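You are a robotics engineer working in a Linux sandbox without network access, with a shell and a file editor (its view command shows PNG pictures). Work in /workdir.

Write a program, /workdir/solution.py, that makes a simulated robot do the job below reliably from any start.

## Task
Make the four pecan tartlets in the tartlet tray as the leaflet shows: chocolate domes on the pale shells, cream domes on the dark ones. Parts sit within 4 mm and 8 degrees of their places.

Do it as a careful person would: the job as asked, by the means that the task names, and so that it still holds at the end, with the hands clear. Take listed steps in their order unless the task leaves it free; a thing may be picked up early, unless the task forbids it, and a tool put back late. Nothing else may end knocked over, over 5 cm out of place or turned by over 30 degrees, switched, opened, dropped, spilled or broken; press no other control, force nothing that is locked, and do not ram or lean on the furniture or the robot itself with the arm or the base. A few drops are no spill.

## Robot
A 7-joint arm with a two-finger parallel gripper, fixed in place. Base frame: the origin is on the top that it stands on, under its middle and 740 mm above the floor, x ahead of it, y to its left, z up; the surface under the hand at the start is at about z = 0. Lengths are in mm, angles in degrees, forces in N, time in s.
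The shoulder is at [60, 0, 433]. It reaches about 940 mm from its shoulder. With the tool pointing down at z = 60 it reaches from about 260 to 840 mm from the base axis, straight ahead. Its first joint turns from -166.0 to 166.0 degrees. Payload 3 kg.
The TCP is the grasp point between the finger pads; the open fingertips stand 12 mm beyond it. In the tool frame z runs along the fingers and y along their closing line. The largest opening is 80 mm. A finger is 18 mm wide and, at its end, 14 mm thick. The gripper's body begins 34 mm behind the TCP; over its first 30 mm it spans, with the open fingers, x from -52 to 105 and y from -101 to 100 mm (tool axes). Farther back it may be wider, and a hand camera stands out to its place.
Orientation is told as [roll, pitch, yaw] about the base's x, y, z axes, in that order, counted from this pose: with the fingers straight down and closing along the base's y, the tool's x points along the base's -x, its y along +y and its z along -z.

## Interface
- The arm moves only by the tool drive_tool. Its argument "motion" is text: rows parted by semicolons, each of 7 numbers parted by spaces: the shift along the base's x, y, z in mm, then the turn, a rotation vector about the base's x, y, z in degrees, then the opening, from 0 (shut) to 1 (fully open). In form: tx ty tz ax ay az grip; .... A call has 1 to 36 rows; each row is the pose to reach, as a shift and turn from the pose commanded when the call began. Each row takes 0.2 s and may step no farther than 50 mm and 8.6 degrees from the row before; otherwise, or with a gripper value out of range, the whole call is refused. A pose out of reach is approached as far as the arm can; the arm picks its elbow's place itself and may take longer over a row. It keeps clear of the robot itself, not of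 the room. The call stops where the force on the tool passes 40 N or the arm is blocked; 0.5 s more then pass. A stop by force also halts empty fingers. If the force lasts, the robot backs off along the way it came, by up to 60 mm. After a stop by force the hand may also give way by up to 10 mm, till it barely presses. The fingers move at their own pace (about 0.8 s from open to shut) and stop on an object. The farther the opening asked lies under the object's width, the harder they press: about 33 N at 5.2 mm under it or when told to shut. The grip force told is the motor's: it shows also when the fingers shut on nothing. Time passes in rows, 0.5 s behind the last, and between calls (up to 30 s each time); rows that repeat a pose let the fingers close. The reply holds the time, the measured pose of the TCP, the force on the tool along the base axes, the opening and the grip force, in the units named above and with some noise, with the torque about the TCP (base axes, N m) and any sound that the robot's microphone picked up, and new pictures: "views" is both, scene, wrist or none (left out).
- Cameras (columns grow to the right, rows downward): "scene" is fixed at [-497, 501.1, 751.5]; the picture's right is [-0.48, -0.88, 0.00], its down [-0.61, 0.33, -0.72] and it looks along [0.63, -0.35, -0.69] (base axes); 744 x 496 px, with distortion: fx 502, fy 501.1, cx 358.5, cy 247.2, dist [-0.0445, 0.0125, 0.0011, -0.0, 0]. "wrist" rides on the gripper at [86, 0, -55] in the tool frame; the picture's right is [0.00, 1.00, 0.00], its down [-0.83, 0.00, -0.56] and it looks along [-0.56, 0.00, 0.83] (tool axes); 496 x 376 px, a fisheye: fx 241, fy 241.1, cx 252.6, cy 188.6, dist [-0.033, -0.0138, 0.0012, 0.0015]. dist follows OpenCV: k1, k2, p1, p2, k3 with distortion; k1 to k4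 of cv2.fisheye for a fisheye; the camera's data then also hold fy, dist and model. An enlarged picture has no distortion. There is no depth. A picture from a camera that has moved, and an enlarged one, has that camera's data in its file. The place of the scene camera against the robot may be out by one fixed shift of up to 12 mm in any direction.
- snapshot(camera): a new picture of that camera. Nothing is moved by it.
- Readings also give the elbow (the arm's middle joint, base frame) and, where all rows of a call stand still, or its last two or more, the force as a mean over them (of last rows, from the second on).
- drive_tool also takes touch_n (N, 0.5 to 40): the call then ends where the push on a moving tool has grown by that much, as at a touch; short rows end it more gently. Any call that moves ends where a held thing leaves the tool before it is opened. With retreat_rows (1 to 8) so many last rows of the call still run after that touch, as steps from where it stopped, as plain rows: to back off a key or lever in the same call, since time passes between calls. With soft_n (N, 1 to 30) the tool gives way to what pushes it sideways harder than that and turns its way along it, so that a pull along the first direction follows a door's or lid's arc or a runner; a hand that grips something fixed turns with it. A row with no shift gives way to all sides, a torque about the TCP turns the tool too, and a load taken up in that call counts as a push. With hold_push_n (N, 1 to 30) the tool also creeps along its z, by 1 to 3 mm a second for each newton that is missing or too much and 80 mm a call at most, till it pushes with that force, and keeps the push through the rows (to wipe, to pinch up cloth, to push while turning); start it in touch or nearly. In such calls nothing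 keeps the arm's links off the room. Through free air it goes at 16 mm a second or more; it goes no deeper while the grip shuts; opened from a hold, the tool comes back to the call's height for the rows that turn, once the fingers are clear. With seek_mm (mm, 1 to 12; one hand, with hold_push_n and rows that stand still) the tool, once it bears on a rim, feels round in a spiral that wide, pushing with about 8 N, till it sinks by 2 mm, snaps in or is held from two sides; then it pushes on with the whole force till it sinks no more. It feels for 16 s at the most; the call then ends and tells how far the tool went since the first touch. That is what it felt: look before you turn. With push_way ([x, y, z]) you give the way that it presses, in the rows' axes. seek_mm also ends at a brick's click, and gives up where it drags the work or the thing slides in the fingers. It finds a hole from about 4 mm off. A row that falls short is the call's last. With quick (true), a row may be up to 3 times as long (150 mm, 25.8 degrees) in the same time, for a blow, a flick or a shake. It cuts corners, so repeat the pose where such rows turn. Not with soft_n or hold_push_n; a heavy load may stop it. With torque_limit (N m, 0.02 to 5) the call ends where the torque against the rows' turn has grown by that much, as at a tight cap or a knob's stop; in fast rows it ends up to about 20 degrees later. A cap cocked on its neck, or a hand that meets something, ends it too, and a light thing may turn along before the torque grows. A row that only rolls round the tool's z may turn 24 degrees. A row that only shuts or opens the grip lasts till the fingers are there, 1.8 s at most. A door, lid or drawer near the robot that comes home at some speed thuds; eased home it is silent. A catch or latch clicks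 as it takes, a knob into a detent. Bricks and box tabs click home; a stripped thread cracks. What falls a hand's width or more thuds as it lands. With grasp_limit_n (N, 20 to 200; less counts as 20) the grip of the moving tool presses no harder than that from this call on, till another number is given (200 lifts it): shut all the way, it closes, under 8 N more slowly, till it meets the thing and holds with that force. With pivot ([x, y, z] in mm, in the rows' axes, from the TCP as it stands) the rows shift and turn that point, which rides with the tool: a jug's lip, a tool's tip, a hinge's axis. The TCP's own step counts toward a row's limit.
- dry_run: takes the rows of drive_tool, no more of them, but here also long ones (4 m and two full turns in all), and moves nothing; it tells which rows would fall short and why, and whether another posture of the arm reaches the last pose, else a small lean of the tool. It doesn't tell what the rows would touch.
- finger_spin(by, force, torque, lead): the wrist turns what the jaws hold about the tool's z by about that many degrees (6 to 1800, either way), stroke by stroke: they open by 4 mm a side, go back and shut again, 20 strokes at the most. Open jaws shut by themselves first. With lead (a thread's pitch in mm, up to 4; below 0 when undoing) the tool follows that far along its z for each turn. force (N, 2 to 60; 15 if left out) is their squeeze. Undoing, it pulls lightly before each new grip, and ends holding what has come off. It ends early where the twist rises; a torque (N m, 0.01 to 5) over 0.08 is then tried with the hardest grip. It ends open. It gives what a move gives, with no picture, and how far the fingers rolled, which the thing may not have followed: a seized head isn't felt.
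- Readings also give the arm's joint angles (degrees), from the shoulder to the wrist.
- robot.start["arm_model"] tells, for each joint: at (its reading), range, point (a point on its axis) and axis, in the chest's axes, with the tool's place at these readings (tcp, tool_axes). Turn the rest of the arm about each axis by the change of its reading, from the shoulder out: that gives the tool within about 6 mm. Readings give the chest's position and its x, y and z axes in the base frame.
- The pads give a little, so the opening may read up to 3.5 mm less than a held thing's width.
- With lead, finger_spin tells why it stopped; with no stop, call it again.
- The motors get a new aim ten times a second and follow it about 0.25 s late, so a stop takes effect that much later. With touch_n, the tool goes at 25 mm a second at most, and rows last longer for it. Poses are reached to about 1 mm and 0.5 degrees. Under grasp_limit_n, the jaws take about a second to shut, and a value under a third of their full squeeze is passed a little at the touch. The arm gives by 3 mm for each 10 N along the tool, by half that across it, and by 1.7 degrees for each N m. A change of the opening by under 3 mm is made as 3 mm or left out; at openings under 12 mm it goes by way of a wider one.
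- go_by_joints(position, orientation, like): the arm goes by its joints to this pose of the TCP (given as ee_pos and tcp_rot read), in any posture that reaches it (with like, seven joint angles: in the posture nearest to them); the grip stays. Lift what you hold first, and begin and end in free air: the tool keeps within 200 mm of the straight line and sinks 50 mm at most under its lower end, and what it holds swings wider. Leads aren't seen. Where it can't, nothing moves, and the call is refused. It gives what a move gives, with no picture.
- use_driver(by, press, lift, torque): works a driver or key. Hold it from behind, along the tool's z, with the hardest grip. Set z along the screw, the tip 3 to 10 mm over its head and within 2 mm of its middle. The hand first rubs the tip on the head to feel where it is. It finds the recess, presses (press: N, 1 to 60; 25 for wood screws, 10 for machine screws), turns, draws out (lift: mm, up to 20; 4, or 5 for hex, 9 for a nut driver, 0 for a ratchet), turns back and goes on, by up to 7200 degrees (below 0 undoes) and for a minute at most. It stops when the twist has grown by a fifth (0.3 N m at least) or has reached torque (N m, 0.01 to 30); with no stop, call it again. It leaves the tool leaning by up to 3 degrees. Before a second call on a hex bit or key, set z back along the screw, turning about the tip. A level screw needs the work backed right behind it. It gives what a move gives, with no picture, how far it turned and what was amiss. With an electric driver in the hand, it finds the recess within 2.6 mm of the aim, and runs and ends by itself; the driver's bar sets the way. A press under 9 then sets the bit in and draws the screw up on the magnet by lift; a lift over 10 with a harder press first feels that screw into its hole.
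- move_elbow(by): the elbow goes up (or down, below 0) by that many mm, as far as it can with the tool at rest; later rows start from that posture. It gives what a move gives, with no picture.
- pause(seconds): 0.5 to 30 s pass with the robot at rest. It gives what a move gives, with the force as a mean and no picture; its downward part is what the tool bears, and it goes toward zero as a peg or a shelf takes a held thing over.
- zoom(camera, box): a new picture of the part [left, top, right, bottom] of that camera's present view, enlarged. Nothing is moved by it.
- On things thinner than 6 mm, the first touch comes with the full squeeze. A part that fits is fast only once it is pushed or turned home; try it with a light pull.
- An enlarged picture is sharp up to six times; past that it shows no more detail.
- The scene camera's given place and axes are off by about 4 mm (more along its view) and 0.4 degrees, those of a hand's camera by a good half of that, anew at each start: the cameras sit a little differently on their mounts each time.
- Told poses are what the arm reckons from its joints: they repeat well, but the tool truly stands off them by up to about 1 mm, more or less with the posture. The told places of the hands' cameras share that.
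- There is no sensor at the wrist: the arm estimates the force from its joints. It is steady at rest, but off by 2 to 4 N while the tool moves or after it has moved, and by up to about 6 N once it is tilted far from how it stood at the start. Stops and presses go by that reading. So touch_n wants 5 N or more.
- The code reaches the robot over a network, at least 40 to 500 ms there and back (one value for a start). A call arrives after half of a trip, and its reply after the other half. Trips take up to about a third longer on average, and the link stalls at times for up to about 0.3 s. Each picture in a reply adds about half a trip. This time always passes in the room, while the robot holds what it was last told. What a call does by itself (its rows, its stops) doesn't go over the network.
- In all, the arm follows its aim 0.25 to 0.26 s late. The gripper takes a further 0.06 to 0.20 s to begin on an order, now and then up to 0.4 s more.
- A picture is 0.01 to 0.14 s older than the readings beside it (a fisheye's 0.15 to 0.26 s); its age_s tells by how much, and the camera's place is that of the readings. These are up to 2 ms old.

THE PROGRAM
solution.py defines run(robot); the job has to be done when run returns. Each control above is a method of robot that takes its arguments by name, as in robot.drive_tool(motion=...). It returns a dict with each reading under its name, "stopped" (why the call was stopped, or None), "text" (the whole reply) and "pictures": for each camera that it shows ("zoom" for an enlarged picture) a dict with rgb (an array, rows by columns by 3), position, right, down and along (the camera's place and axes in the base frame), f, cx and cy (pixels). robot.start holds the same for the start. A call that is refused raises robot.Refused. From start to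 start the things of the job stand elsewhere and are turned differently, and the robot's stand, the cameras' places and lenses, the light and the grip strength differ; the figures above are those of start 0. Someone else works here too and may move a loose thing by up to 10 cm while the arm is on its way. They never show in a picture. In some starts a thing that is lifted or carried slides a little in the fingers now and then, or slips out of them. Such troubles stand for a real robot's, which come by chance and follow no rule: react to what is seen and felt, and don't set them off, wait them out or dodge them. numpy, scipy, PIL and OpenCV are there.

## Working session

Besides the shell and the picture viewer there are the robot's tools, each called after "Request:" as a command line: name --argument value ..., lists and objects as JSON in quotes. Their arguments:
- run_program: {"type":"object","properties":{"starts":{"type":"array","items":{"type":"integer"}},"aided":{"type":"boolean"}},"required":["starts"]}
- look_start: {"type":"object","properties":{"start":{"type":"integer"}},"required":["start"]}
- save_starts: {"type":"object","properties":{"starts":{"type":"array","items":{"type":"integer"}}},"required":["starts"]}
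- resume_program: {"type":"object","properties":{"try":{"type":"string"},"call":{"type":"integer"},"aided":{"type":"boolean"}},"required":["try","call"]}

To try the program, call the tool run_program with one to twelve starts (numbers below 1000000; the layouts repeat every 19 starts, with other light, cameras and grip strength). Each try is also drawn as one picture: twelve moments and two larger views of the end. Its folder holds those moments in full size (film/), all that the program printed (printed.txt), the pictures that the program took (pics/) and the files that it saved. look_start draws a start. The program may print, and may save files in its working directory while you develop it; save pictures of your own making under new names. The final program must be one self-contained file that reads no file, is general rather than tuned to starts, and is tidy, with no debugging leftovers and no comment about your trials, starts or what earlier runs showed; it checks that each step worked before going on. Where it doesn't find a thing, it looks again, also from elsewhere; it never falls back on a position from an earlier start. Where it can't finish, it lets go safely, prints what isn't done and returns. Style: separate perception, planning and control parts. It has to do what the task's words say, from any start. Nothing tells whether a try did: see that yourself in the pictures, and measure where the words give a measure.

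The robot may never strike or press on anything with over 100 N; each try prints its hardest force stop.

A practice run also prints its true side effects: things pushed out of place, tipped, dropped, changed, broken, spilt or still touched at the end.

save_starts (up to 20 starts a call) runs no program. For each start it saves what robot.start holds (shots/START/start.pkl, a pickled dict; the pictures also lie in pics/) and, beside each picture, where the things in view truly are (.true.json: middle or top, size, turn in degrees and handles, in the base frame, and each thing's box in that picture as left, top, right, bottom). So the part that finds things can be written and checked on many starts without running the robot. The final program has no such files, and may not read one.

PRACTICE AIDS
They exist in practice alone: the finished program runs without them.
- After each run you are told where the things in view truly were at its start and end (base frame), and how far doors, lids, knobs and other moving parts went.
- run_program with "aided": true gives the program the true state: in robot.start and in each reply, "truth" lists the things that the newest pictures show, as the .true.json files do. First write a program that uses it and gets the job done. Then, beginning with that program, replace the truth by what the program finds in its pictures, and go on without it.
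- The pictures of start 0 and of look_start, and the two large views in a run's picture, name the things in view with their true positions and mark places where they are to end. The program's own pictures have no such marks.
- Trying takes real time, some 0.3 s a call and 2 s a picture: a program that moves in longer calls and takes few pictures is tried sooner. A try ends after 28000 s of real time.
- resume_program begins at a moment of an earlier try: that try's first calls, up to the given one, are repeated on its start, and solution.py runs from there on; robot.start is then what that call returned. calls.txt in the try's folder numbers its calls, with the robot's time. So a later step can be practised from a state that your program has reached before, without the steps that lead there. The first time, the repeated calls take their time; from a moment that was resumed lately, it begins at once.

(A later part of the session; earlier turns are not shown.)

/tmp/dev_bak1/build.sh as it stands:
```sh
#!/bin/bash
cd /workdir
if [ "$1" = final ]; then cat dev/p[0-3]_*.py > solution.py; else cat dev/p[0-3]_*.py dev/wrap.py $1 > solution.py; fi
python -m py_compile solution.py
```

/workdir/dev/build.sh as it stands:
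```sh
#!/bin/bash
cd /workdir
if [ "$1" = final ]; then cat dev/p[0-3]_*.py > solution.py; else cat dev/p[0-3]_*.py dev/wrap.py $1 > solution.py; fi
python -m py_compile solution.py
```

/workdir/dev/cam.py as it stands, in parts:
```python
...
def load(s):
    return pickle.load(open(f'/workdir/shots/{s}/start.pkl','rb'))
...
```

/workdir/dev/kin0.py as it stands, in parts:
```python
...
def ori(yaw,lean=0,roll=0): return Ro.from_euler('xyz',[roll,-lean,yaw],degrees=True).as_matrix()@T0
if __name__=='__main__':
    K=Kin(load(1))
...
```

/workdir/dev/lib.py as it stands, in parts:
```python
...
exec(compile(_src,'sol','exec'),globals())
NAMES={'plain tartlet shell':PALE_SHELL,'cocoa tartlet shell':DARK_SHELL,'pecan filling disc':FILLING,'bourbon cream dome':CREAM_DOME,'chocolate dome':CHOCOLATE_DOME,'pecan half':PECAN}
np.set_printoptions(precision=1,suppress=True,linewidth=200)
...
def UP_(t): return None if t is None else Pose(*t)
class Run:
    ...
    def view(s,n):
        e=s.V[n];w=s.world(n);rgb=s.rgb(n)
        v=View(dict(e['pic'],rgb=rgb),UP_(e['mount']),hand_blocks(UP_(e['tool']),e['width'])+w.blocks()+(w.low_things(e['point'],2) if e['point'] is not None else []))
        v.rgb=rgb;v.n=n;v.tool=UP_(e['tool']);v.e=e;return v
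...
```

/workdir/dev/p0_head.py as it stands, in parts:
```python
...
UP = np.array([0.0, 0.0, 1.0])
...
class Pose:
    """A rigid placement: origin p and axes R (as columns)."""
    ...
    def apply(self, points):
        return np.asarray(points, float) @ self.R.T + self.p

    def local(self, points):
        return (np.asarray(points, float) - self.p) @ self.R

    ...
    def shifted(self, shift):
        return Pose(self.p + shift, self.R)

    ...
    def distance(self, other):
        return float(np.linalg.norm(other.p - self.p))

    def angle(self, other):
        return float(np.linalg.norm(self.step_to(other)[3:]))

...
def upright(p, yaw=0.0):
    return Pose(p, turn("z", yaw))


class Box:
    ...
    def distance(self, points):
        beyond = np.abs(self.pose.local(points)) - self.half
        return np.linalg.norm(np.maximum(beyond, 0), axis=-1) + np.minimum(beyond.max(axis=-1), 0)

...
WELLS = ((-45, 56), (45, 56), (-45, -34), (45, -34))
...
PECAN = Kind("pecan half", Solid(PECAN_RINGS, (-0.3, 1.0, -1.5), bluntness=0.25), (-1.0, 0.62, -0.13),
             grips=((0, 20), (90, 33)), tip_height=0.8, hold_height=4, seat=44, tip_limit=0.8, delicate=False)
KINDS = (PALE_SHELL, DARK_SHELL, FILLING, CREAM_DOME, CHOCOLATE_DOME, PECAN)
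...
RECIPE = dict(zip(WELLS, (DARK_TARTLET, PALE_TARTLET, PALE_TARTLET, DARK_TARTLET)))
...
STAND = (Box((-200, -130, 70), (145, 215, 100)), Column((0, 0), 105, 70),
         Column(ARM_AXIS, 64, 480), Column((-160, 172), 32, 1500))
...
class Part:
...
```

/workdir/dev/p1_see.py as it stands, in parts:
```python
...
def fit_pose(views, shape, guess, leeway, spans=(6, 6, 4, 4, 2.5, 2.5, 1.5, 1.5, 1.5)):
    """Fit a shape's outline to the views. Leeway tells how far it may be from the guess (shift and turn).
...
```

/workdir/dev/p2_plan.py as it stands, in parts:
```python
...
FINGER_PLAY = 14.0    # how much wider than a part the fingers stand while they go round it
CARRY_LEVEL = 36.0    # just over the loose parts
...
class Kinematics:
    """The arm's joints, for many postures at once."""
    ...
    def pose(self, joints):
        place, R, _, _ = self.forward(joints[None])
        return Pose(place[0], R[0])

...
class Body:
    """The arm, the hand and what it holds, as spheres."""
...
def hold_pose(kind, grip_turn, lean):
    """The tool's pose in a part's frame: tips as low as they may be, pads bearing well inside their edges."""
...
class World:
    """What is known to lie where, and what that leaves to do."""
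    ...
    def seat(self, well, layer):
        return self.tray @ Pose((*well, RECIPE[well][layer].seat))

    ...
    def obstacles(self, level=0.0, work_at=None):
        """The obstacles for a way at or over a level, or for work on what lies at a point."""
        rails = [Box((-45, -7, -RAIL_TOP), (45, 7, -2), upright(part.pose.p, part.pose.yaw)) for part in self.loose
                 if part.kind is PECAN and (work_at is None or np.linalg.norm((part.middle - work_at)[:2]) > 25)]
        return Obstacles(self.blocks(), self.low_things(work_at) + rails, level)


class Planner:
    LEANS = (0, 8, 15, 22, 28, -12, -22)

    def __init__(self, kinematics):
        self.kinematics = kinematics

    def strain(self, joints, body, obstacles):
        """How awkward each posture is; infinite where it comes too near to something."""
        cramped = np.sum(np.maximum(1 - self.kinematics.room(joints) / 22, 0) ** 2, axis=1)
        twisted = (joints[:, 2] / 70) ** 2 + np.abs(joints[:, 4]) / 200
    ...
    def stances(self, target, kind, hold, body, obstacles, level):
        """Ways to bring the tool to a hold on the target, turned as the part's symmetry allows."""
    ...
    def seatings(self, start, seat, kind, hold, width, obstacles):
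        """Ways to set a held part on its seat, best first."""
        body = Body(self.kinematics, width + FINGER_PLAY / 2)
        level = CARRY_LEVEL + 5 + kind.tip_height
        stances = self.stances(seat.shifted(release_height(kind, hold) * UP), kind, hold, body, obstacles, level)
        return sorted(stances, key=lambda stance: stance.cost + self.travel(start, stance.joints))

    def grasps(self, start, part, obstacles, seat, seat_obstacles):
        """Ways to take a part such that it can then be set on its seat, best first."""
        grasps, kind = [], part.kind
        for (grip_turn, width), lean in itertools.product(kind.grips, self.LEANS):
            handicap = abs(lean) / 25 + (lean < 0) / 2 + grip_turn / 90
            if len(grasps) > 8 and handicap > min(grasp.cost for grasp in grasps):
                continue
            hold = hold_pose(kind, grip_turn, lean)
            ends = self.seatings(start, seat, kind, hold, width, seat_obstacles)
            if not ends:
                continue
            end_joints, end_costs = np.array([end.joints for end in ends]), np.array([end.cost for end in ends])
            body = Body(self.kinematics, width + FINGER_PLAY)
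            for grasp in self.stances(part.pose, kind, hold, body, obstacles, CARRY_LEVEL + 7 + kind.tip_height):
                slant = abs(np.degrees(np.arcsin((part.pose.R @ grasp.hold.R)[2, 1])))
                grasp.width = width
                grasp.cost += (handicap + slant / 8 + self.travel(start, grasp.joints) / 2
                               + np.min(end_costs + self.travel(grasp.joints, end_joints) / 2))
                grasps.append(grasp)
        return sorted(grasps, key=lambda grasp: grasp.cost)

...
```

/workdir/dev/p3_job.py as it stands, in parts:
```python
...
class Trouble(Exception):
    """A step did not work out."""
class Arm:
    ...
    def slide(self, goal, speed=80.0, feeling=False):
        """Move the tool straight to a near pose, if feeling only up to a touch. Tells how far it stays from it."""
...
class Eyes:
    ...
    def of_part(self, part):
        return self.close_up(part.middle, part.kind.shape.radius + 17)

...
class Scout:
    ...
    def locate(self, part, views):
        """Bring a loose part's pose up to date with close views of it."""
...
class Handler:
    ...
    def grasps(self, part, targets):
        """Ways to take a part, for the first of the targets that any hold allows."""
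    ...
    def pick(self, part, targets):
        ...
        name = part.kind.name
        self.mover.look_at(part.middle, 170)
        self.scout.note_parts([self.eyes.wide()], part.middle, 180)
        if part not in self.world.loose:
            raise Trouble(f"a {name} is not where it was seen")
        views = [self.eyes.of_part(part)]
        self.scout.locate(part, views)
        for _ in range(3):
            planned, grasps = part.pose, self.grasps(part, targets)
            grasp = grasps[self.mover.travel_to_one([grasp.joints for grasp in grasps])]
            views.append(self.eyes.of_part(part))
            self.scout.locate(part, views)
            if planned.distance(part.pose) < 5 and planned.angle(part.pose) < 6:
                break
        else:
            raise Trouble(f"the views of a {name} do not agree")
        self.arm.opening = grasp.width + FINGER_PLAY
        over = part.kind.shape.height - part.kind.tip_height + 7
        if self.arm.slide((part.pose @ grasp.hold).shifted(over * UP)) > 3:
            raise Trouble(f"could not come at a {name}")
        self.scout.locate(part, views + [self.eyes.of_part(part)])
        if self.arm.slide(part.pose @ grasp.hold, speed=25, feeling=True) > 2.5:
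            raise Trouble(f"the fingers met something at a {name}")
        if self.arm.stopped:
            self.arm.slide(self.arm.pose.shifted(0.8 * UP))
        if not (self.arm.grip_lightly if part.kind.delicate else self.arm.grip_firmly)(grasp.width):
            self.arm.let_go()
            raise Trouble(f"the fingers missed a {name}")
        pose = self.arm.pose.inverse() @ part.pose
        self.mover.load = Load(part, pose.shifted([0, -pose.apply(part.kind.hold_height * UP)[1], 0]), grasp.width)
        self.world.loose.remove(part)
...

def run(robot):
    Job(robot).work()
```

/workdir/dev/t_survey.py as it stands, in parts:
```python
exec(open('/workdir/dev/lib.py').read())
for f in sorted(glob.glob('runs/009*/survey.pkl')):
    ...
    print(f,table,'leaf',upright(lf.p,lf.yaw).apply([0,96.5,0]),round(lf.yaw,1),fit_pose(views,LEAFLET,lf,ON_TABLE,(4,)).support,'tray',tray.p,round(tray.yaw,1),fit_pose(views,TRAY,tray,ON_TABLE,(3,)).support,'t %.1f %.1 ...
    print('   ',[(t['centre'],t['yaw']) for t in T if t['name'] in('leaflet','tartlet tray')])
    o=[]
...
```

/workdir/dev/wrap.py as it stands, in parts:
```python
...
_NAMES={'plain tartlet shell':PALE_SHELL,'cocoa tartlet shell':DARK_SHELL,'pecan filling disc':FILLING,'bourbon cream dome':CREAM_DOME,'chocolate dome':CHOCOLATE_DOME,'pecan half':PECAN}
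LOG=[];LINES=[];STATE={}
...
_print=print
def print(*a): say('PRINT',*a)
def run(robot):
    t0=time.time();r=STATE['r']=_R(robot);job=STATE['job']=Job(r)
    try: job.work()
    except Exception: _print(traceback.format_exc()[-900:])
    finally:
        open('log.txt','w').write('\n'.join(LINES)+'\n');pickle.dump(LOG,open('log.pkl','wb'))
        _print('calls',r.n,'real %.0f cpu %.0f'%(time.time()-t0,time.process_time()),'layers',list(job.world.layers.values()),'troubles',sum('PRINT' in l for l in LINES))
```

View /tmp/a.png

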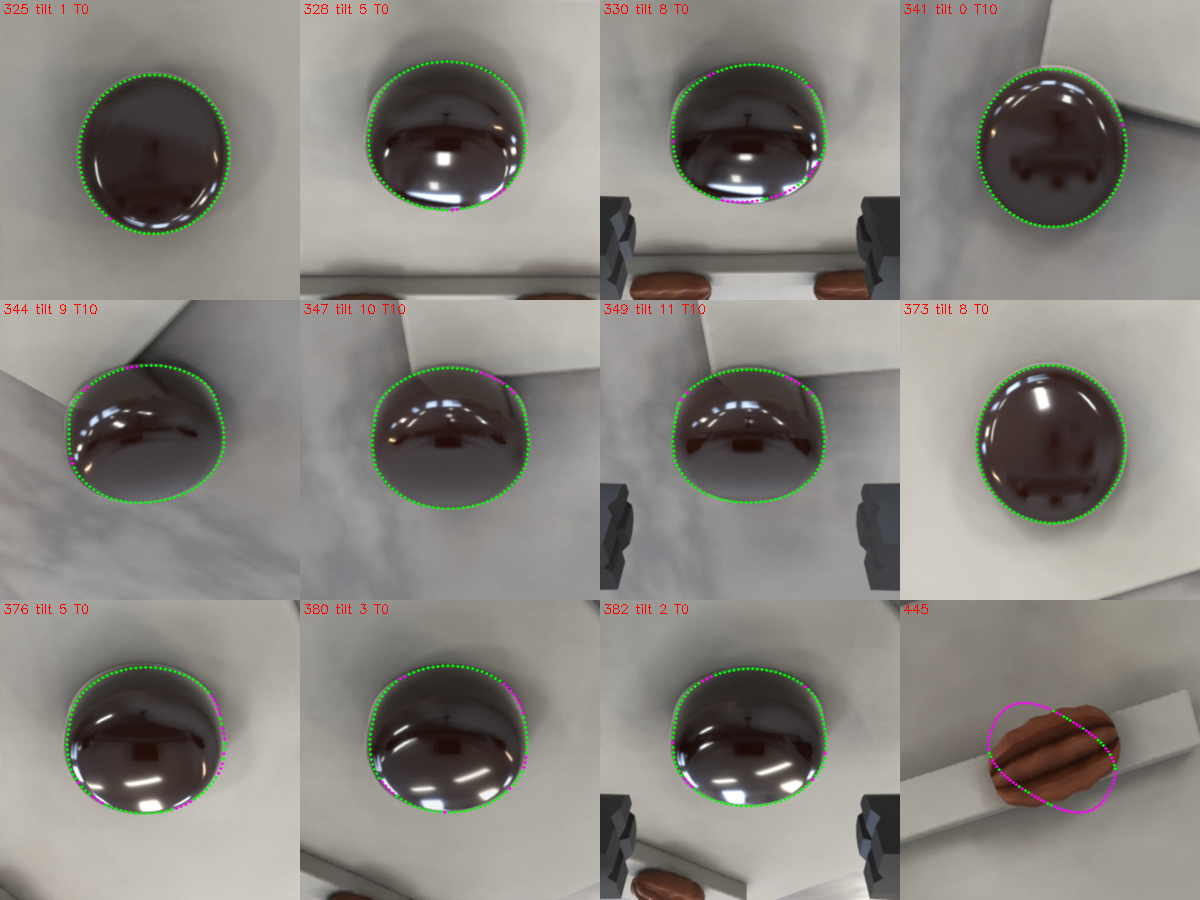

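```bash
cd /workdir; cat > dev/t_pec.py <<'E'
exec(open('/workdir/dev/lib.py').read())
def layout(s):
    T=[]
    for f in glob.glob(f'/workdir/shots/{s}/**/*.true.json',recursive=True):
        j=json.load(open(f))
        for t in (j if isinstance(j,list) else j.get('things',j)):
            if not any(a['name']==t['name'] and np.linalg.norm(np.subtract(a['centre'],t['centre']))<5 for a in T): T.append(t)
    return T
start=pickle.load(open('/workdir/shots/1/start.pkl','rb'));K=Kinematics(start);PL=Planner(K)
if __name__=='__main__':
  print(np.c_[K.low,K.high].T)
  for s in map(int,sys.argv[1:]):
    T=layout(s);w=World();t=[t for t in T if t['name']=='tartlet tray'][0];w.tray=upright([*t['centre'][:2],0],t['yaw']);w.layers=dict.fromkeys(WELLS,4)
    w.loose=[Part(PECAN,upright([*t['centre'][:2],14],t['yaw'])) for t in T if t['name']=='pecan half']
    for p in w.loose:
        if STAND[0].distance(np.r_[p.pose.p[:2],80])>75: continue
        ob=w.obstacles(work_at=p.middle);o=[]
        for (gt,wd),lean in itertools.product(PECAN.grips,(0,8,15,22,28,33,-12,-22,-32,-42,-52,-60)):
            st=PL.stances(p.pose,PECAN,hold_pose(PECAN,gt,lean),Body(K,wd+FINGER_PLAY),ob,CARRY_LEVEL+8)
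            if st:
                e=''
                for well in WELLS:
                    w.layers[well]=3;seat=w.seat(well,3)
                    e+='+' if PL.seatings(st[0].joints,seat,PECAN,hold_pose(PECAN,gt,lean),wd,w.obstacles(work_at=seat.p)) else '-'
                    w.layers[well]=4
                o.append('%d/%d:%d,%.1f%s'%(wd,lean,len(st),min(x.cost for x in st),e))
        print(s,np.int32(p.pose.p[:2]),*o)
E
python dev/t_pec.py 1 2 3 4 6 7 8 10 13 16 17
```

```text
[[-164.  -99. -164.    6. -164.  -33. -209.]
 [ 164.   99.  164.  174.  164.  179.  119.]]
1 [ 153 -146] 33/-32:8,1.5++++ 33/-42:7,1.0++++ 33/-52:7,0.8+++- 33/-60:6,1.0+++-
1 [ 102 -201] 20/-52:6,0.8+++- 20/-60:5,0.3+++- 33/15:10,2.3++++ 33/22:9,1.6++++ 33/28:7,1.3++++ 33/33:5,1.1++++ 33/-32:7,1.2++++ 33/-42:7,0.8++++ 33/-52:7,0.7+++- 33/-60:6,0.8+++-
2 [215 -58] 33/0:2,2.5++++ 33/8:4,1.8++++ 33/15:4,1.3++++ 33/22:8,1.5++++ 33/28:10,1.7++-- 33/33:8,1.5++-- 33/-32:9,1.5++++ 33/-42:7,1.1++++ 33/-52:7,0.7++-- 33/-60:6,0.7++--
2 [ 215 -133] 33/0:2,2.4++++ 33/8:4,1.7++++ 33/15:10,1.6++++ 33/22:10,1.8++++ 33/28:8,1.6++-- 33/33:6,1.5++-- 33/-32:8,1.5++++ 33/-42:7,1.1++++ 33/-52:7,1.0++-- 33/-60:6,1.1++--
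3 [185 -59] 33/28:7,1.9++-- 33/33:10,1.8++-- 33/-32:10,3.0++++ 33/-42:7,1.4++++ 33/-52:7,0.9++-- 33/-60:7,0.7++--
3 [ 186 -134] 33/28:10,1.8++-- 33/33:8,1.7++-- 33/-32:9,1.7++++ 33/-42:7,1.3++++ 33/-52:7,1.1++-- 33/-60:6,1.1++--
4 [ 192 -107] 33/28:9,2.2++++ 33/33:5,1.9++++ 33/-32:8,2.0++++ 33/-42:7,1.1++++ 33/-52:7,0.9++++ 33/-60:6,1.0++++
4 [ 139 -159] 33/-32:7,2.3++++ 33/-42:7,1.7++++ 33/-52:7,1.5++++
6 [189   2] 33/22:6,1.7++++ 33/28:4,2.0+++- 33/33:8,1.9+++- 33/-42:7,1.5++++ 33/-52:7,0.8++-- 33/-60:7,0.7++--
6 [188 -73] 33/22:7,1.9++++ 33/28:6,2.2+++- 33/33:8,2.0+++- 33/-32:10,2.0++++ 33/-42:7,1.6++++ 33/-52:7,1.1++-- 33/-60:6,1.0++--
6 [ 187 -147] 20/28:10,1.7+++- 20/33:6,2.0+++- 20/-32:10,1.1+++- 20/-42:7,0.5+++- 33/22:11,1.8++++ 33/28:9,1.8+++- 33/33:8,1.6+++- 33/-32:9,1.6++++ 33/-42:8,1.3++++ 33/-52:7,1.1++-- 33/-60:6,1.1++--
7 [ 204 -153] 20/15:11,2.0++-- 20/22:10,1.1++-- 20/28:8,0.8++-- 20/33:6,1.9++-- 20/-12:5,2.6++-- 20/-22:11,1.0++-- 20/-32:8,0.5++-- 20/-42:7,0.2++-- 33/8:4,1.4++++ 33/15:9,1.3++++ 33/22:10,1.5++++ 33/28:9,1.3++-- 33/33:6,1.2++-- 33/-32:9,1.2++++ 33/-42:7,0.9++++ 33/-52:7,0.8++-- 33/-60:6,0.9++--
8 [191 -50] 33/22:7,1.5++++ 33/28:5,2.0++-- 33/33:10,1.8++-- 33/-32:10,2.7++++ 33/-42:7,1.4++++ 33/-52:7,0.9++-- 33/-60:7,0.7++--
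8 [ 195 -125] 33/15:5,1.9++++ 33/22:9,1.8++++ 33/28:10,1.8++-- 33/33:8,1.6++-- 33/-32:9,1.7++++ 33/-42:7,1.3++++ 33/-52:7,1.0++-- 33/-60:6,1.1++--
10 [ 175 -188] 20/8:4,1.3++++ 20/15:9,0.6++++ 20/22:11,0.8++++ 20/28:9,0.6-+++ 20/33:7,1.3-+++ 20/-12:8,0.7++++ 20/-22:13,0.8++++ 20/-32:9,0.5++++ 20/-42:8,0.3++++ 33/0:3,2.4++++ 33/8:8,1.7++++ 33/15:12,1.6++++ 33/22:10,1.7++++ 33/28:8,1.6++++ 33/33:6,1.3++++ 33/-12:10,2.0++++ 33/-22:11,1.6++++ 33/-32:8,1.3++++ 33/-42:7,1.0++++ 33/-52:6,1.0++++ 33/-60:6,1.1++++
10 [ 100 -189] 33/8:4,1.7++++ 33/15:8,1.4++++ 33/22:9,1.6++++ 33/28:7,1.5++++ 33/33:5,1.2++++ 33/-32:7,1.2++++ 33/-42:6,0.7++++ 33/-52:6,0.7++++ 33/-60:5,0.7++++
13 [ 182 -122] 33/33:5,1.9++++ 33/-32:8,1.9++++ 33/-42:7,1.2++++ 33/-52:7,0.9++++ 33/-60:6,1.1++++
13 [ 129 -175] 33/22:9,2.5++++ 33/28:7,1.8++++ 33/33:5,1.5++++ 33/-32:7,1.6++++ 33/-42:7,1.0++++ 33/-52:7,0.9++++ 33/-60:6,1.1++++
16 [202 -69] 33/15:4,1.4++++ 33/22:8,1.4++++ 33/28:8,1.8++-- 33/33:7,1.6++-- 33/-32:9,1.6++++ 33/-42:7,1.2++++ 33/-52:7,0.8++-- 33/-60:6,0.7++--
16 [ 200 -144] 20/-42:8,0.9++-- 33/15:8,1.6++++ 33/22:11,1.8++++ 33/28:10,1.6++-- 33/33:6,1.5++-- 33/-32:8,1.6++++ 33/-42:7,1.2++++ 33/-52:7,1.1++-- 33/-60:6,1.1++--
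17 [196 -52] 33/22:7,1.4++++ 33/28:7,2.0++-- 33/33:8,1.7++-- 33/-32:11,1.8++++ 33/-42:7,1.3++++ 33/-52:7,0.8++-- 33/-60:6,0.8++--
17 [ 201 -126] 33/15:5,1.6++++ 33/22:10,1.8++++ 33/28:10,1.7++-- 33/33:8,1.6++-- 33/-32:9,1.6++++ 33/-42:7,1.3++++ 33/-52:7,1.1++-- 33/-60:6,1.1++--
```

```bash
cd /workdir; cat > /tmp/v.py <<'E'
exec(open('/workdir/dev/lib.py').read())
R=Run('019');K={k.name:k for k in KINDS}
for f in R.fits:
    if 'dome' in f['kind'][0] and f['who']=='locate' and len(f['views'])>1:
        V=[R.view(n) for n in f['views']];P=UP_(f['pose']);sh=K[f['kind'][0]].shape
        mid=P.apply(9*UP)
        fl=fit_pose(V,sh,upright(mid-9*UP),np.array([6,6,6,.1,.1,.01]))
        print(f['kind'][0],f['views'],'T',f['truth'].get('tilt'),'free %.1f sup %.2f'%(P.tilt,f['support']),'flat sup %.2f'%fl.support,'err',mid-f['truth']['centre'],fl.pose.apply(9*UP)-f['truth']['centre'])
E
python /tmp/v.py; python - <<'E'
import pickle
L=pickle.load(open('/workdir/runs/019_start1/log.pkl','rb'))
for e in L:
    if e['t']=='call' and 327<=e['n']<=334: print(e['n'],e['k'],e['r'].get('ee_pos'),e['r'].get('tcp_rot'),e['r'].get('wrist_force'),e['r'].get('gripper_width'),e['r']['stopped'], e['kw'].get('motion','').split(';')[-1])
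E
```

```text
cream dome [291, 294] T 10 free 8.0 sup 1.00 flat sup 0.93 err [ 0.2 -0.8  2.4] [-0.1 -0.7  2.9]
cream dome [291, 294, 297] T 10 free 9.0 sup 1.00 flat sup 0.86 err [-0.1 -0.8  2.3] [-0.4 -0.8  2.8]
cream dome [291, 294, 297, 299] T 10 free 9.1 sup 1.00 flat sup 0.79 err [-0.1 -0.7  2. ] [-0.4 -0.7  2.4]
chocolate dome [325, 328] T 0 free 5.0 sup 0.95 flat sup 0.88 err [-1.2 -0.1  0.4] [-1.5  0.2  0.9]
chocolate dome [325, 328, 330] T 0 free 8.1 sup 0.88 flat sup 0.84 err [-1.6 -0.1 -0.2] [-1.3  0.2  0.7]
chocolate dome [341, 344] T 10 free 8.6 sup 0.96 flat sup 0.90 err [-1.1 -1.1  1.7] [-1.4 -0.8  1.7]
chocolate dome [341, 344, 347] T 10 free 10.1 sup 0.95 flat sup 0.84 err [-1.  -1.2  1.7] [-1.3 -0.8  1.6]
chocolate dome [341, 344, 347, 349] T 10 free 10.6 sup 0.95 flat sup 0.78 err [-0.9 -1.2  1.7] [-1.3 -0.9  1.5]
chocolate dome [373, 376] T 0 free 4.8 sup 0.96 flat sup 0.92 err [-1.1 -1.   2.1] [-1.1 -0.8  1.7]
chocolate dome [373, 376, 380] T 0 free 2.6 sup 0.88 flat sup 0.85 err [-0.8 -0.6  1.3] [-1.2 -0.6  1.4]
chocolate dome [373, 376, 380, 382] T 0 free 2.0 sup 0.88 flat sup 0.86 err [-1.  -0.7  1.3] [-1.3 -0.5  1.3]
cream dome [404, 407] T 12 free 11.0 sup 1.00 flat sup 0.96 err [ 0.1 -0.1  1.5] [-0.4  0.1  2. ]
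cream dome [404, 407, 412] T 12 free 11.9 sup 1.00 flat sup 0.83 err [-0.1 -0.2  1.9] [-0.5  0.1  2.1]
cream dome [404, 407, 412, 414] T 12 free 11.7 sup 1.00 flat sup 0.78 err [-0.1 -0.1  1.9] [-0.4  0.1  1.4]
327 pause [92.7, -340.7, 59.4] [-0.1, -8.1, 136.8] [1.0, 0.1, 0.7] 80.0 None 
328 zoom None None None None None 
329 drive_tool [92.3, -339.0, 44.5] [0.2, -7.8, 136.3] [-0.1, 1.5, 0.0] 56.2 None  -0.0231 0.7146 -15.2642 -0.1406 -0.0047 -0.2918 0.7000
330 zoom None None None None None 
331 drive_tool [92.9, -342.0, 25.4] [-7.5, -8.3, 137.4] [-0.4, 0.0, 0.9] 56.2 stopped in row 7: the force on the tool changed by as much as was asked; the commanded pose now lies on the row's line, as far along as the tool got  -0.1783 -2.3722 -22.1482 6.4791 -5.2218 0.1780 0.7000
332 drive_tool [92.9, -342.3, 25.9] [-7.4, -8.3, 137.4] [0.4, -1.0, 1.8] 65.1 None  0.0000 0.0000 0.0000 0.0000 0.0000 0.0000 0.8150
333 drive_tool [93.4, -342.3, 65.6] [-7.5, -8.4, 137.4] [0.5, 1.4, -0.8] 65.1 None  0.0000 0.0000 40.9236 0.0000 0.0000 0.0000 0.8150
334 drive_tool [93.5, -342.2, 66.0] [-7.5, -8.4, 137.4] [0.8, 1.2, -0.7] 80.0 None  0.0000 0.0000 0.0000 0.0000 0.0000 0.0000 1.0000
```

```bash
cd /workdir; ls runs/019_start1; du -sh runs; df -h /workdir | tail -1; head -c 600 runs/019_start1/printed.txt; ls runs/019_start1/film | head -20; ls runs/019_start1/pics | tail -4
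```

```text
calls.txt
film
film.png
log.pkl
log.txt
pics
printed.txt
solution.py
365M	runs
/dev/vda        252G  1.8G   80G   3% /
calls 619 real 448 cpu 52 layers [3, 4, 4, 4] troubles 12
00_0s.png
01_40s.png
02_62s.png
03_96s.png
04_136s.png
05_192s.png
06_243s.png
07_341s.png
08_481s.png
09_626s.png
10_699s.png
11_778s.png
668_wrist.json
668_wrist.png
669_zoom.json
669_zoom.png
```

```bash
cd /workdir; python - <<'E'
p='dev/p2_plan.py';s=open(p).read()
s=s.replace("LEANS = (0, 8, 15, 22, 28, -12, -22)","LEANS = (0, 8, 15, 22, 28, -12, -22, -32, -42)")
s=s.replace("handicap = abs(lean) / 25 + (lean < 0) / 2 + grip_turn / 90","handicap = abs(lean) / (20 if kind.delicate else 35) + (lean < 0) / 4 + grip_turn / 90")
s=s.replace("handicap + slant / 8","handicap + slant / 4")
open(p,'w').write(s)
p='dev/p3_job.py';s=open(p).read()
old=s[s.index("        self.arm.opening = grasp.width + FINGER_PLAY"):s.index("            raise Trouble(f\"the fingers met something at a {name}\")")]
new='''        self.arm.opening = grasp.width + FINGER_PLAY
        goal, middle = Pose(part.middle - planned.R @ part.pose.local(part.middle), planned.R) @ grasp.hold, part.middle
        if self.arm.slide(goal.shifted((part.kind.shape.height - part.kind.tip_height + 7) * UP)) > 3:
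            raise Trouble(f"could not come at a {name}")
        self.scout.locate(part, views + [self.eyes.of_part(part)])
        if self.arm.slide(goal.shifted(part.middle - middle), speed=25, feeling=True) > 2.5:
'''
s=s.replace(old,new)
s=s.replace("""            planned, grasps = part.pose, self.grasps(part, targets)
""","""            planned, grasps = part.pose, self.grasps(part, targets)
""")
open(p,'w').write(s)
p='dev/wrap.py';s=open(p).read()
s=s.replace("""        _print('calls'""","""        try: _print(_verdict())
        except Exception as e: _print('no verdict',repr(e)[:80])
        _print('calls'""")
s=s.replace("def run(robot):","""def _verdict():
    TT=[e['truth'] for e in LOG if e['t']=='view' and e['truth']][::-1]
    if not TT: return ''
    t=next(t for T in TT for t in T if t['name']=='tartlet tray');F=upright([*t['centre'][:2],0],t['yaw']);o=[]
    for L in range(4):
        x=[]
        for w in WELLS:
            k=RECIPE[w][L];c=F.apply([*w,k.seat+k.shape.height/2])
            t=next((t for T in TT for t in T if _NAMES.get(t['name']) is k and np.linalg.norm(t['centre']-c)<20),None)
            x.append('-' if t is None else '%.1f'%np.linalg.norm(t['centre']-c)+('t%d'%t['tilt'] if (t.get('tilt') or 0)>1 else '')+('y%d'%abs((t['yaw']-F.yaw+90)%180-90) if k is PECAN else ''))
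        o.append(' '.join(x))
    return 'TRUE '+' | '.join(o)
def run(robot):""")
open(p,'w').write(s)
E
sed -n '/def pick/,/def watch_load/p' dev/p3_job.py
```

```text
    def pick(self, part, targets):
        """Take a part in a hold with which it can be set down on one of the targets."""
        name = part.kind.name
        self.mover.look_at(part.middle, 170)
        self.scout.note_parts([self.eyes.wide()], part.middle, 180)
        if part not in self.world.loose:
            raise Trouble(f"a {name} is not where it was seen")
        views = [self.eyes.of_part(part)]
        self.scout.locate(part, views)
        for _ in range(3):
            planned, grasps = part.pose, self.grasps(part, targets)
            grasp = grasps[self.mover.travel_to_one([grasp.joints for grasp in grasps])]
            views.append(self.eyes.of_part(part))
            self.scout.locate(part, views)
            if planned.distance(part.pose) < 5 and planned.angle(part.pose) < 6:
                break
        else:
            raise Trouble(f"the views of a {name} do not agree")
        self.arm.opening = grasp.width + FINGER_PLAY
        goal, middle = Pose(part.middle - planned.R @ part.pose.local(part.middle), planned.R) @ grasp.hold, part.middle
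        if self.arm.slide(goal.shifted((part.kind.shape.height - part.kind.tip_height + 7) * UP)) > 3:
            raise Trouble(f"could not come at a {name}")
        self.scout.locate(part, views + [self.eyes.of_part(part)])
        if self.arm.slide(goal.shifted(part.middle - middle), speed=25, feeling=True) > 2.5:
            raise Trouble(f"the fingers met something at a {name}")
        if self.arm.stopped:
            self.arm.slide(self.arm.pose.shifted(0.8 * UP))
        if not (self.arm.grip_lightly if part.kind.delicate else self.arm.grip_firmly)(grasp.width):
            self.arm.let_go()
            raise Trouble(f"the fingers missed a {name}")
        pose = self.arm.pose.inverse() @ part.pose
        self.mover.load = Load(part, pose.shifted([0, -pose.apply(part.kind.hold_height * UP)[1], 0]), grasp.width)
        self.world.loose.remove(part)
        if part.pose.tilt < 1 and part.pose.p[2] <= BOARD_TOP:
            self.world.vacated.append(part.pose)
        self.mover.rise()
        self.watch_load()

    def watch_load(self):
```

```bash
cd /workdir; python - <<'E'
p='dev/p3_job.py';s=open(p).read()
s=s.replace("""            planned, grasps = part.pose, self.grasps(part, targets)
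""","""            planned, grasps = copy.copy(part), self.grasps(part, targets)
""")
s=s.replace("if planned.distance(part.pose) < 5 and planned.angle(part.pose) < 6:","if planned.pose.distance(part.pose) < 5 and planned.pose.angle(part.pose) < 6:")
old=s[s.index("        goal, middle = Pose(part.middle - planned.R"):s.index("            raise Trouble(f\"the fingers met something at a {name}\")")]
new='''        goal, over = planned.pose @ grasp.hold, (part.kind.shape.height - part.kind.tip_height + 7) * UP
        if self.arm.slide(goal.shifted(part.middle - planned.middle + over)) > 3:
            raise Trouble(f"could not come at a {name}")
        self.scout.locate(part, views + [self.eyes.of_part(part)])
        if self.arm.slide(goal.shifted(part.middle - planned.middle), speed=25, feeling=True) > 2.5:
'''
s=s.replace(old,new)
open(p,'w').write(s)
E
dev/build.sh
```

```text
(no output)
```

Request:
run_program --starts '[20,4,3,6]' --aided true

```text
start 20: the program ran to its end; ended at 689 s after 567 calls; force stops 0; side effects: tl shell2 broken; picture: runs/020_start20/film.png
truly, at the start (base frame, mm): tartlet tray middle [328.0, 4.0, 8.0], turned -130.0 degrees; plain tartlet shell middle [641.0, 268.0, 16.0], turned 43.0 degrees; pecan filling disc middle [808.0, 275.0, 8.0], turned -112.0 degrees; chocolate dome middle [77.0, -459.0, 12.0], turned 165.0 degrees; pecan half middle [153.0, -146.0, 19.0], turned -129.0 degrees; cocoa tartlet shell middle [349.0, 249.0, 10.0], turned 0.0 degrees; pecan filling disc middle [416.0, 353.0, 8.0], turned -152.0 degrees; bourbon cream dome middle [279.0, -237.0, 12.0], turned 28.0 degrees; pecan half middle [102.0, -201.0, 19.0], turned -137.0 degrees; cocoa tartlet shell middle [477.0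, 115.0, 16.0], turned -104.0 degrees; pecan filling disc middle [579.0, -13.0, 8.0], turned -148.0 degrees; bourbon cream dome middle [216.0, -297.0, 13.0], turned 92.0 degrees; plain tartlet shell middle [536.0, 224.0, 16.0], turned 38.0 degrees; pecan filling disc middle [600.0, 173.0, 14.0], turned 171.0 degrees; chocolate dome middle [95.0, -341.0, 15.0], turned 57.0 degrees; pecan half middle [1.0, -311.0, 19.0], turned -137.0 degrees
truly, at the end (base frame, mm): tartlet tray middle [328.0, 4.0, 8.0], turned -130.0 degrees; plain tartlet shell middle [341.0, -66.0, 17.0], turned 123.0 degrees; pecan filling disc middle [808.0, 275.0, 8.0], turned -112.0 degrees; chocolate dome middle [341.0, -67.0, 35.0], turned 7.0 degrees; pecan half middle [273.0, -9.0, 49.0], turned -132.0 degrees; cocoa tartlet shell middle [272.0, -9.0, 17.0], turned -122.0 degrees; pecan filling disc middle [342.0, -66.0, 19.0], turned 16.0 degrees; bourbon cream dome middle [272.0, -8.0, 35.0], turned -33.0 degrees; pecan half middle [329.0, 58.0, 49.0], turned -129.0 degrees; cocoa tartlet shell middle [477.0, 115.0, 16.0], turned -104.0 degrees; pecan filling disc middle [273.0, -9.0, 19.0], turned 43.0 degrees; bourbon cream dome middle [216.0, -297.0, 13.0], turned 92.0 degrees; pecan half middle [342.0, -68.0, 49.0], turned 51.0 degrees; plain tartlet shell middle [330.0, 60.0, 17.0], turned -158.0 degrees; pecan filling disc middle [331.0, 59.0, 19.0], turned -42.0 degrees; chocolate dome middle [331.0, 59.0, 35.0], turned 124.0 degrees
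TRUE - 1.1 0.9 1.1 | - 0.5 1.3 0.4 | - 1.1 1.3 1.2 | - 1.5y1 3.0y1 0.4y2
calls 567 real 391 cpu 56 layers [0, 4, 4, 4] troubles 11

start 4: the program ran to its end; ended at 778 s after 626 calls; force stops 0; side effects: tl shell3 broken; picture: runs/020_start4/film.png
truly, at the start (base frame, mm): tartlet tray middle [367.0, -36.0, 8.0], turned 45.0 degrees; plain tartlet shell middle [734.0, 104.0, 10.0], turned 41.0 degrees; pecan filling disc middle [330.0, 282.0, 8.0], turned -178.0 degrees; chocolate dome middle [208.0, -413.0, 9.0], turned 143.0 degrees; pecan half middle [192.0, -107.0, 19.0], turned -132.0 degrees; cocoa tartlet shell middle [589.0, 16.0, 10.0], turned -117.0 degrees; pecan filling disc middle [642.0, 344.0, 14.0], turned -96.0 degrees; bourbon cream dome middle [169.0, -333.0, 14.0], turned 130.0 degrees; pecan half middle [139.0, -159.0, 19.0], turned -140.0 degrees; cocoa tartlet shell middle [237.0, 91.0, 10.0], turned 142.0 degrees; pecan filling disc middle [456.0, 277.0, 8.0], turned -46.0 degrees; bourbon cream dome middle [10.0, -393.0, 9.0], turned 157.0 degrees; pecan half middle [85.0, -211.0, 19.0], turned -132.0 degrees; plain tartlet shell middle [733.0, 281.0, 14.0], turned 137.0 degrees; pecan filling disc middle [595.0, 243.0, 14.0], turned -12.0 degrees; chocolate dome middle [242.0, -270.0, 13.0], turned 33.0 degrees
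truly, at the end (base frame, mm): tartlet tray middle [367.0, -36.0, 8.0], turned 45.0 degrees; plain tartlet shell middle [360.0, 36.0, 17.0], turned 109.0 degrees; pecan filling disc middle [297.0, -28.0, 19.0], turned -105.0 degrees; chocolate dome middle [361.0, 35.0, 35.0], turned -107.0 degrees; pecan half middle [295.0, -28.0, 49.0], turned -135.0 degrees; cocoa tartlet shell middle [423.0, -28.0, 17.0], turned -76.0 degrees; pecan filling disc middle [423.0, -28.0, 19.0], turned -162.0 degrees; bourbon cream dome middle [297.0, -28.0, 35.0], turned 27.0 degrees; pecan half middle [360.0, -92.0, 52.0], turned -136.0 degrees; cocoa tartlet shell middle [296.0, -27.0, 17.0], turned 132.0 degrees; pecan filling disc middle [359.0, -93.0, 22.0], turned 8.0 degrees; bourbon cream dome middle [423.0, -28.0, 35.0], turned 118.0 degrees; pecan half middle [360.0, 35.0, 49.0], turned 46.0 degrees; plain tartlet shell middle [359.0, -93.0, 17.0], turned -60.0 degrees; pecan filling disc middle [360.0, 37.0, 19.0], turned -135.0 degrees; chocolate dome middle [359.0, -92.0, 38.0], turned 41.0 degrees
TRUE 1.3 1.0 1.2 0.3 | 1.4 1.8 3.2 0.3 | 1.4 1.8 3.0 0.3 | 0.6y0 0.9y1 3.1y1 -
calls 626 real 428 cpu 51 layers [4, 4, 4, 4] troubles 3

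start 3: the program ran to its end; ended at 1196 s after 902 calls; force stops 0; side effects: tl shell0 broken; picture: runs/020_start3/film.png
truly, at the start (base frame, mm): tartlet tray middle [233.0, 141.0, 8.0], turned -95.0 degrees; plain tartlet shell middle [122.0, 634.0, 10.0], turned 52.0 degrees; pecan filling disc middle [365.0, 546.0, 12.0], turned 34.0 degrees; chocolate dome middle [331.0, -128.0, 14.0], turned 166.0 degrees; pecan half middle [185.0, -59.0, 19.0], turned -85.0 degrees; cocoa tartlet shell middle [11.0, 300.0, 10.0], turned -58.0 degrees; pecan filling disc middle [6.0, 407.0, 8.0], turned -153.0 degrees; bourbon cream dome middle [319.0, -31.0, 15.0], turned 97.0 degrees; pecan half middle [186.0, -134.0, 19.0], turned -93.0 degrees; cocoa tartlet shell middle [312.0, 308.0, 16.0], turned 151.0 degrees; pecan filling disc middle [416.0, 316.0, 8.0], turned -167.0 degrees; bourbon cream dome middle [302.0, -319.0, 15.0], turned -51.0 degrees; pecan half middle [187.0, -208.0, 19.0], turned -85.0 degrees; plain tartlet shell middle [270.0, 544.0, 16.0], turned 96.0 degrees; pecan filling disc middle [346.0, 458.0, 14.0], turned 146.0 degrees; chocolate dome middle [195.0, -353.0, 14.0], turned -40.0 degrees
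truly, at the end (base frame, mm): tartlet tray middle [233.0, 141.0, 8.0], turned -95.0 degrees; plain tartlet shell middle [418.0, 237.0, 10.0], turned -70.0 degrees; pecan filling disc middle [292.0, 181.0, 19.0], turned -54.0 degrees; chocolate dome middle [331.0, -128.0, 14.0], turned 166.0 degrees; pecan half middle [196.0, 99.0, 49.0], turned -96.0 degrees; cocoa tartlet shell middle [292.0, 181.0, 17.0], turned -87.0 degrees; pecan filling disc middle [418.0, 237.0, 15.0], turned 156.0 degrees; bourbon cream dome middle [195.0, 100.0, 35.0], turned 94.0 degrees; pecan half middle [293.0, 181.0, 49.0], turned -95.0 degrees; cocoa tartlet shell middle [195.0, 100.0, 17.0], turned -156.0 degrees; pecan filling disc middle [196.0, 100.0, 19.0], turned 53.0 degrees; bourbon cream dome middle [295.0, 181.0, 35.0], turned -7.0 degrees; pecan half middle [187.0, -208.0, 19.0], turned -85.0 degrees; plain tartlet shell middle [202.0, 189.0, 17.0], turned 60.0 degrees; pecan filling disc middle [203.0, 189.0, 19.0], turned -82.0 degrees; chocolate dome middle [195.0, -353.0, 14.0], turned -40.0 degrees
TRUE 0.7 2.5 1.1 0.9 | 0.7 3.9 0.2 1.2 | 2.3 - - 0.9 | 0.3y0 - - 0.8y1
calls 902 real 606 cpu 99 layers [4, 0, 1, 4] troubles 28

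start 6: the program ran to its end; ended at 736 s after 573 calls; force stops 0; side effects: none; picture: runs/020_start6/film.png
truly, at the start (base frame, mm): tartlet tray middle [272.0, 222.0, 8.0], turned -89.0 degrees; plain tartlet shell middle [160.0, 606.0, 15.0], turned -132.0 degrees; pecan filling disc middle [282.0, 582.0, 14.0], turned 60.0 degrees; chocolate dome middle [335.0, -98.0, 13.0], turned -44.0 degrees; pecan half middle [189.0, 2.0, 19.0], turned -87.0 degrees; cocoa tartlet shell middle [218.0, 391.0, 16.0], turned -81.0 degrees; pecan filling disc middle [146.0, 500.0, 11.0], turned 91.0 degrees; bourbon cream dome middle [262.0, -191.0, 15.0], turned -88.0 degrees; pecan half middle [188.0, -73.0, 19.0], turned -95.0 degrees; cocoa tartlet shell middle [406.0, 629.0, 10.0], turned -104.0 degrees; pecan filling disc middle [347.0, 487.0, 14.0], turned -95.0 degrees; pecan half middle [187.0, -147.0, 19.0], turned -87.0 degrees; plain tartlet shell middle [101.0, 288.0, 10.0], turned -94.0 degrees; pecan filling disc middle [393.0, 721.0, 8.0], turned 41.0 degrees; chocolate dome middle [238.0, -267.0, 15.0], turned -180.0 degrees; pecan half middle [185.0, -222.0, 19.0], turned -95.0 degrees
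truly, at the end (base frame, mm): tartlet tray middle [272.0, 222.0, 8.0], turned -89.0 degrees; plain tartlet shell middle [327.0, 178.0, 17.0], turned -103.0 degrees; pecan filling disc middle [326.0, 267.0, 19.0], turned 35.0 degrees; chocolate dome middle [237.0, 266.0, 35.0], turned -12.0 degrees; pecan half middle [239.0, 176.0, 49.0], turned -89.0 degrees; cocoa tartlet shell middle [238.0, 177.0, 17.0], turned 54.0 degrees; pecan filling disc middle [236.0, 267.0, 19.0], turned 120.0 degrees; bourbon cream dome middle [239.0, 177.0, 35.0], turned -6.0 degrees; pecan half middle [325.0, 226.0, 20.0], turned -60.0 degrees; cocoa tartlet shell middle [327.0, 268.0, 17.0], turned -101.0 degrees; pecan filling disc middle [238.0, 178.0, 19.0], turned -90.0 degrees; bourbon cream dome middle [328.0, 268.0, 35.0], turned -159.0 degrees; pecan half middle [187.0, -147.0, 19.0], turned -87.0 degrees; plain tartlet shell middle [236.0, 266.0, 17.0], turned -101.0 degrees; pecan filling disc middle [327.0, 180.0, 19.0], turned 162.0 degrees; chocolate dome middle [328.0, 178.0, 35.0], turned -176.0 degrees
TRUE 0.2 1.8 1.3 1.0 | 1.5 2.7 1.4 1.8 | 0.8 0.8 0.5 0.6 | - - 19.0y0 0.5y0
calls 573 real 413 cpu 47 layers [3, 3, 3, 4] troubles 32
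```

```bash
cd /workdir; for s in 20 4 3 6; do echo "--- $s"; grep -E "GRIP|PRINT|STOP|TEXT|REFUSED|NO ROUTE|LIKE" runs/020_start$s/log.txt | cut -c1-170 | head -32; done
```

```text
--- 20
[60] GRIP False 56.8>57.0/0.0 56.5>56.3/0.8 56.2>56.0/0.1 55.9>56.0/0.1 55.6>56.0/0.0 55.3>54.9/0.0 55.0>54.9/0.1 54.7>54.9/0.1 54.4>54.2/0.1 54.1>54.2/0.1 53.8>54.2/0.1 
[61] PRINT the fingers missed a dark shell
[82] GRIP True 56.8>57.0/0.0 56.5>56.3/0.9 56.2>56.7/1.2
[118] GRIP True 56.8>56.7/0.1 56.5>56.7/0.1 56.2>56.7/0.0 55.9>55.6/1.2
[153] GRIP True 56.8>56.7/0.0 56.5>56.7/0.0 56.2>56.0/1.3
[179] PRINT a dark shell is not where it was seen
[189] PRINT a dark shell is not where it was seen
[199] PRINT a dark shell is not where it was seen
[211] PRINT a dark shell is not where it was seen
[223] PRINT a dark shell is not where it was seen
[235] PRINT a dark shell is not where it was seen
[247] PRINT a dark shell is not where it was seen
[257] PRINT a dark shell is not where it was seen
[267] PRINT a dark shell is not where it was seen
[284] GRIP True 47.1>47.2/0.8 46.8>45.5/4.5
[316] GRIP True 47.1>45.5/3.7
[346] GRIP True 47.1>45.5/4.2
[390] GRIP True 41.8>41.6/0.7 41.5>41.6/0.0 41.2>41.6/0.3 40.9>40.9/0.7 40.6>40.6/0.6 40.3>40.6/0.7 40.0>39.9/1.3
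[418] GRIP True 38.0>40.2/18.0
[450] GRIP True 38.0>40.2/21.1
[477] GRIP True 29.0>29.7/10.8
[503] GRIP True 29.0>30.4/7.7
[536] GRIP True 16.0>18.2/18.4
[567] PRINT not done at the well (-45, 56): dark shell, filling disc, cream dome, pecan half
--- 4
[40] GRIP True 56.8>57.0/0.0 56.5>56.4/1.3
[63] PRINT a pale shell is not where it was seen
[91] GRIP True 56.8>57.0/0.1 56.5>56.0/0.1 56.2>56.0/0.6 55.9>56.0/0.1 55.6>56.0/0.0 55.3>55.6/1.2
[93] PRINT a pale shell slipped out of the fingers
[115] GRIP True 56.8>57.0/0.0 56.5>56.4/1.3
[160] GRIP True 56.8>57.0/0.1 56.5>56.0/0.1 56.2>56.0/0.1 55.9>56.0/0.1 55.6>56.0/0.1 55.3>55.4/1.4
[192] GRIP True 56.8>57.0/0.0 56.5>56.2/1.0
[223] GRIP True 47.1>47.2/0.2 46.8>45.4/2.8
[254] GRIP True 47.1>47.2/1.2
[272] PRINT a filling disc sits 0.8 mm and 8 degrees off its place
[284] GRIP True 47.1>51.2/28.7
[314] GRIP True 47.1>47.2/0.3 46.8>46.8/1.0
[345] GRIP True 47.1>47.2/1.0
[386] GRIP True 41.8>42.0/0.4 41.5>41.6/0.7 41.2>40.2/4.4
[418] GRIP True 38.0>40.6/18.2
[446] GRIP True 38.0>40.4/16.1
[483] GRIP True 41.8>41.6/0.7 41.5>41.8/0.0 41.2>41.2/1.6
[512] GRIP True 29.0>30.0/9.8
[538] GRIP True 29.0>30.4/7.7
[564] GRIP True 16.0>18.2/16.0
[592] GRIP True 16.0>18.4/15.6
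--- 3
[43] GRIP True 56.8>57.0/0.0 56.5>56.2/0.9 56.2>56.4/0.7 55.9>54.9/5.5
[81] GRIP True 56.8>56.8/0.0 56.5>56.8/0.1 56.2>56.0/0.8 55.9>56.2/0.1 55.6>55.7/1.7
[120] GRIP True 56.8>56.6/0.1 56.5>56.6/0.1 56.2>56.6/0.0 55.9>55.9/1.4
[159] GRIP True 56.8>56.8/0.0 56.5>56.8/0.1 56.2>56.0/0.9 55.9>56.2/1.1
[182] PRINT a filling disc is not where it was seen
[197] GRIP True 47.1>47.3/1.0
[232] GRIP True 47.1>47.1/1.0
[253] PRINT a filling disc sits 1.1 mm and 11 degrees off its place
[257] PRINT found no way to take a filling disc
[261] PRINT found no way to take a filling disc
[265] PRINT found no way to take a filling disc
[269] PRINT found no way to take a filling disc
[273] PRINT found no way to take a filling disc
[277] PRINT found no way to take a filling disc
[281] PRINT found no way to take a filling disc
[285] PRINT found no way to take a filling disc
[299] GRIP True 47.1>47.1/0.4 46.8>45.4/3.1
[317] PRINT a filling disc sits 1.7 mm and 12 degrees off its place
[327] PRINT found no way to take a filling disc
[340] GRIP True 47.1>51.1/22.2
[360] PRINT a filling disc sits 0.8 mm and 2 degrees off its place
[394] GRIP False 47.1>47.1/0.3 46.8>47.3/0.1 46.5>46.4/0.1 46.2>46.4/0.0 45.9>46.4/0.1 45.6>45.4/0.1 45.3>45.4/0.1 45.0>45.4/0.2 44.7>44.5/0.0 44.4>44.5/0.1 44.1>44.5/0.1
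[395] PRINT the fingers missed a filling disc
[431] GRIP False 47.1>46.9/0.0 46.8>46.9/0.1 46.5>46.0/0.0 46.2>46.0/0.1 45.9>46.0/0.0 45.6>46.0/0.0 45.3>45.0/0.1 45.0>45.0/0.1 44.7>45.0/0.1 44.4>44.1/0.0 44.1>44.1/0.1
[432] PRINT the fingers missed a filling disc
[468] GRIP False 47.1>46.9/0.1 46.8>46.9/0.0 46.5>46.0/0.0 46.2>46.0/0.1 45.9>46.0/0.0 45.6>46.0/0.0 45.3>45.0/0.1 45.0>45.0/0.0 44.7>45.0/0.1 44.4>44.1/0.1 44.1>44.1/0.0
[469] PRINT the fingers missed a filling disc
[505] GRIP False 47.1>46.9/0.0 46.8>46.9/0.0 46.5>46.0/0.1 46.2>46.0/0.1 45.9>46.0/0.0 45.6>46.0/0.1 45.3>45.0/0.0 45.0>45.0/0.0 44.7>45.0/0.0 44.4>44.1/0.1 44.1>44.1/0.0
[506] PRINT the fingers missed a filling disc
[542] GRIP False 47.1>46.9/0.0 46.8>46.9/0.0 46.5>46.0/0.1 46.2>46.0/0.1 45.9>46.0/0.2 45.6>46.0/0.0 45.3>45.0/0.1 45.0>45.0/0.0 44.7>45.0/0.1 44.4>44.1/0.1 44.1>44.1/0.0
[543] PRINT the fingers missed a filling disc
[579] GRIP False 47.1>46.9/0.1 46.8>46.9/0.1 46.5>46.0/0.0 46.2>46.0/0.0 45.9>46.0/0.0 45.6>46.0/0.0 45.3>45.0/0.1 45.0>45.0/0.0 44.7>45.0/0.1 44.4>44.1/0.1 44.1>44.1/0.1
--- 6
[41] GRIP True 56.8>57.0/0.0 56.5>56.3/1.4
[73] GRIP True 56.8>57.0/0.0 56.5>56.3/1.5
[103] GRIP True 56.8>57.0/0.0 56.5>56.4/2.2
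[135] GRIP True 56.8>57.0/0.0 56.5>56.3/1.3
[168] GRIP True 47.1>47.2/0.9 46.8>45.6/4.5
[200] GRIP True 47.1>45.7/4.1
[230] GRIP True 47.1>47.0/1.3
[286] GRIP True 47.1>47.0/0.3 46.8>47.0/0.6 46.5>46.3/1.3
[320] GRIP True 41.8>42.0/0.0 41.5>42.0/0.0 41.2>41.3/1.3
[350] GRIP True 38.0>40.6/16.2
[378] GRIP True 38.0>40.4/16.8
[414] GRIP True 41.8>42.1/0.3 41.5>41.4/1.6
[438] REFUSED go_by_joints it found no way there; nothing moved
[439] REFUSED go_by_joints it found no way there; nothing moved
[440] REFUSED go_by_joints it found no way there; nothing moved
[441] REFUSED go_by_joints it found no way there; nothing moved
[442] REFUSED go_by_joints it found no way there; nothing moved
[443] REFUSED go_by_joints it found no way there; nothing moved
[444] REFUSED go_by_joints it found no way there; nothing moved
[455] GRIP True 29.0>30.5/6.4
[460] REFUSED go_by_joints it found no way there; nothing moved
[461] REFUSED go_by_joints it found no way there; nothing moved
[462] REFUSED go_by_joints it found no way there; nothing moved
[481] PRINT a pecan half sits 4.1 mm and 2 degrees off its place
[492] GRIP True 29.0>30.4/8.4
[518] GRIP True 29.0>30.1/9.0
[525] PRINT found no place for a pecan half
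[526] PRINT found no place for a pecan half
[527] PRINT found no place for a pecan half
[528] PRINT found no place for a pecan half
[529] PRINT found no place for a pecan half
[530] PRINT found no place for a pecan half
```

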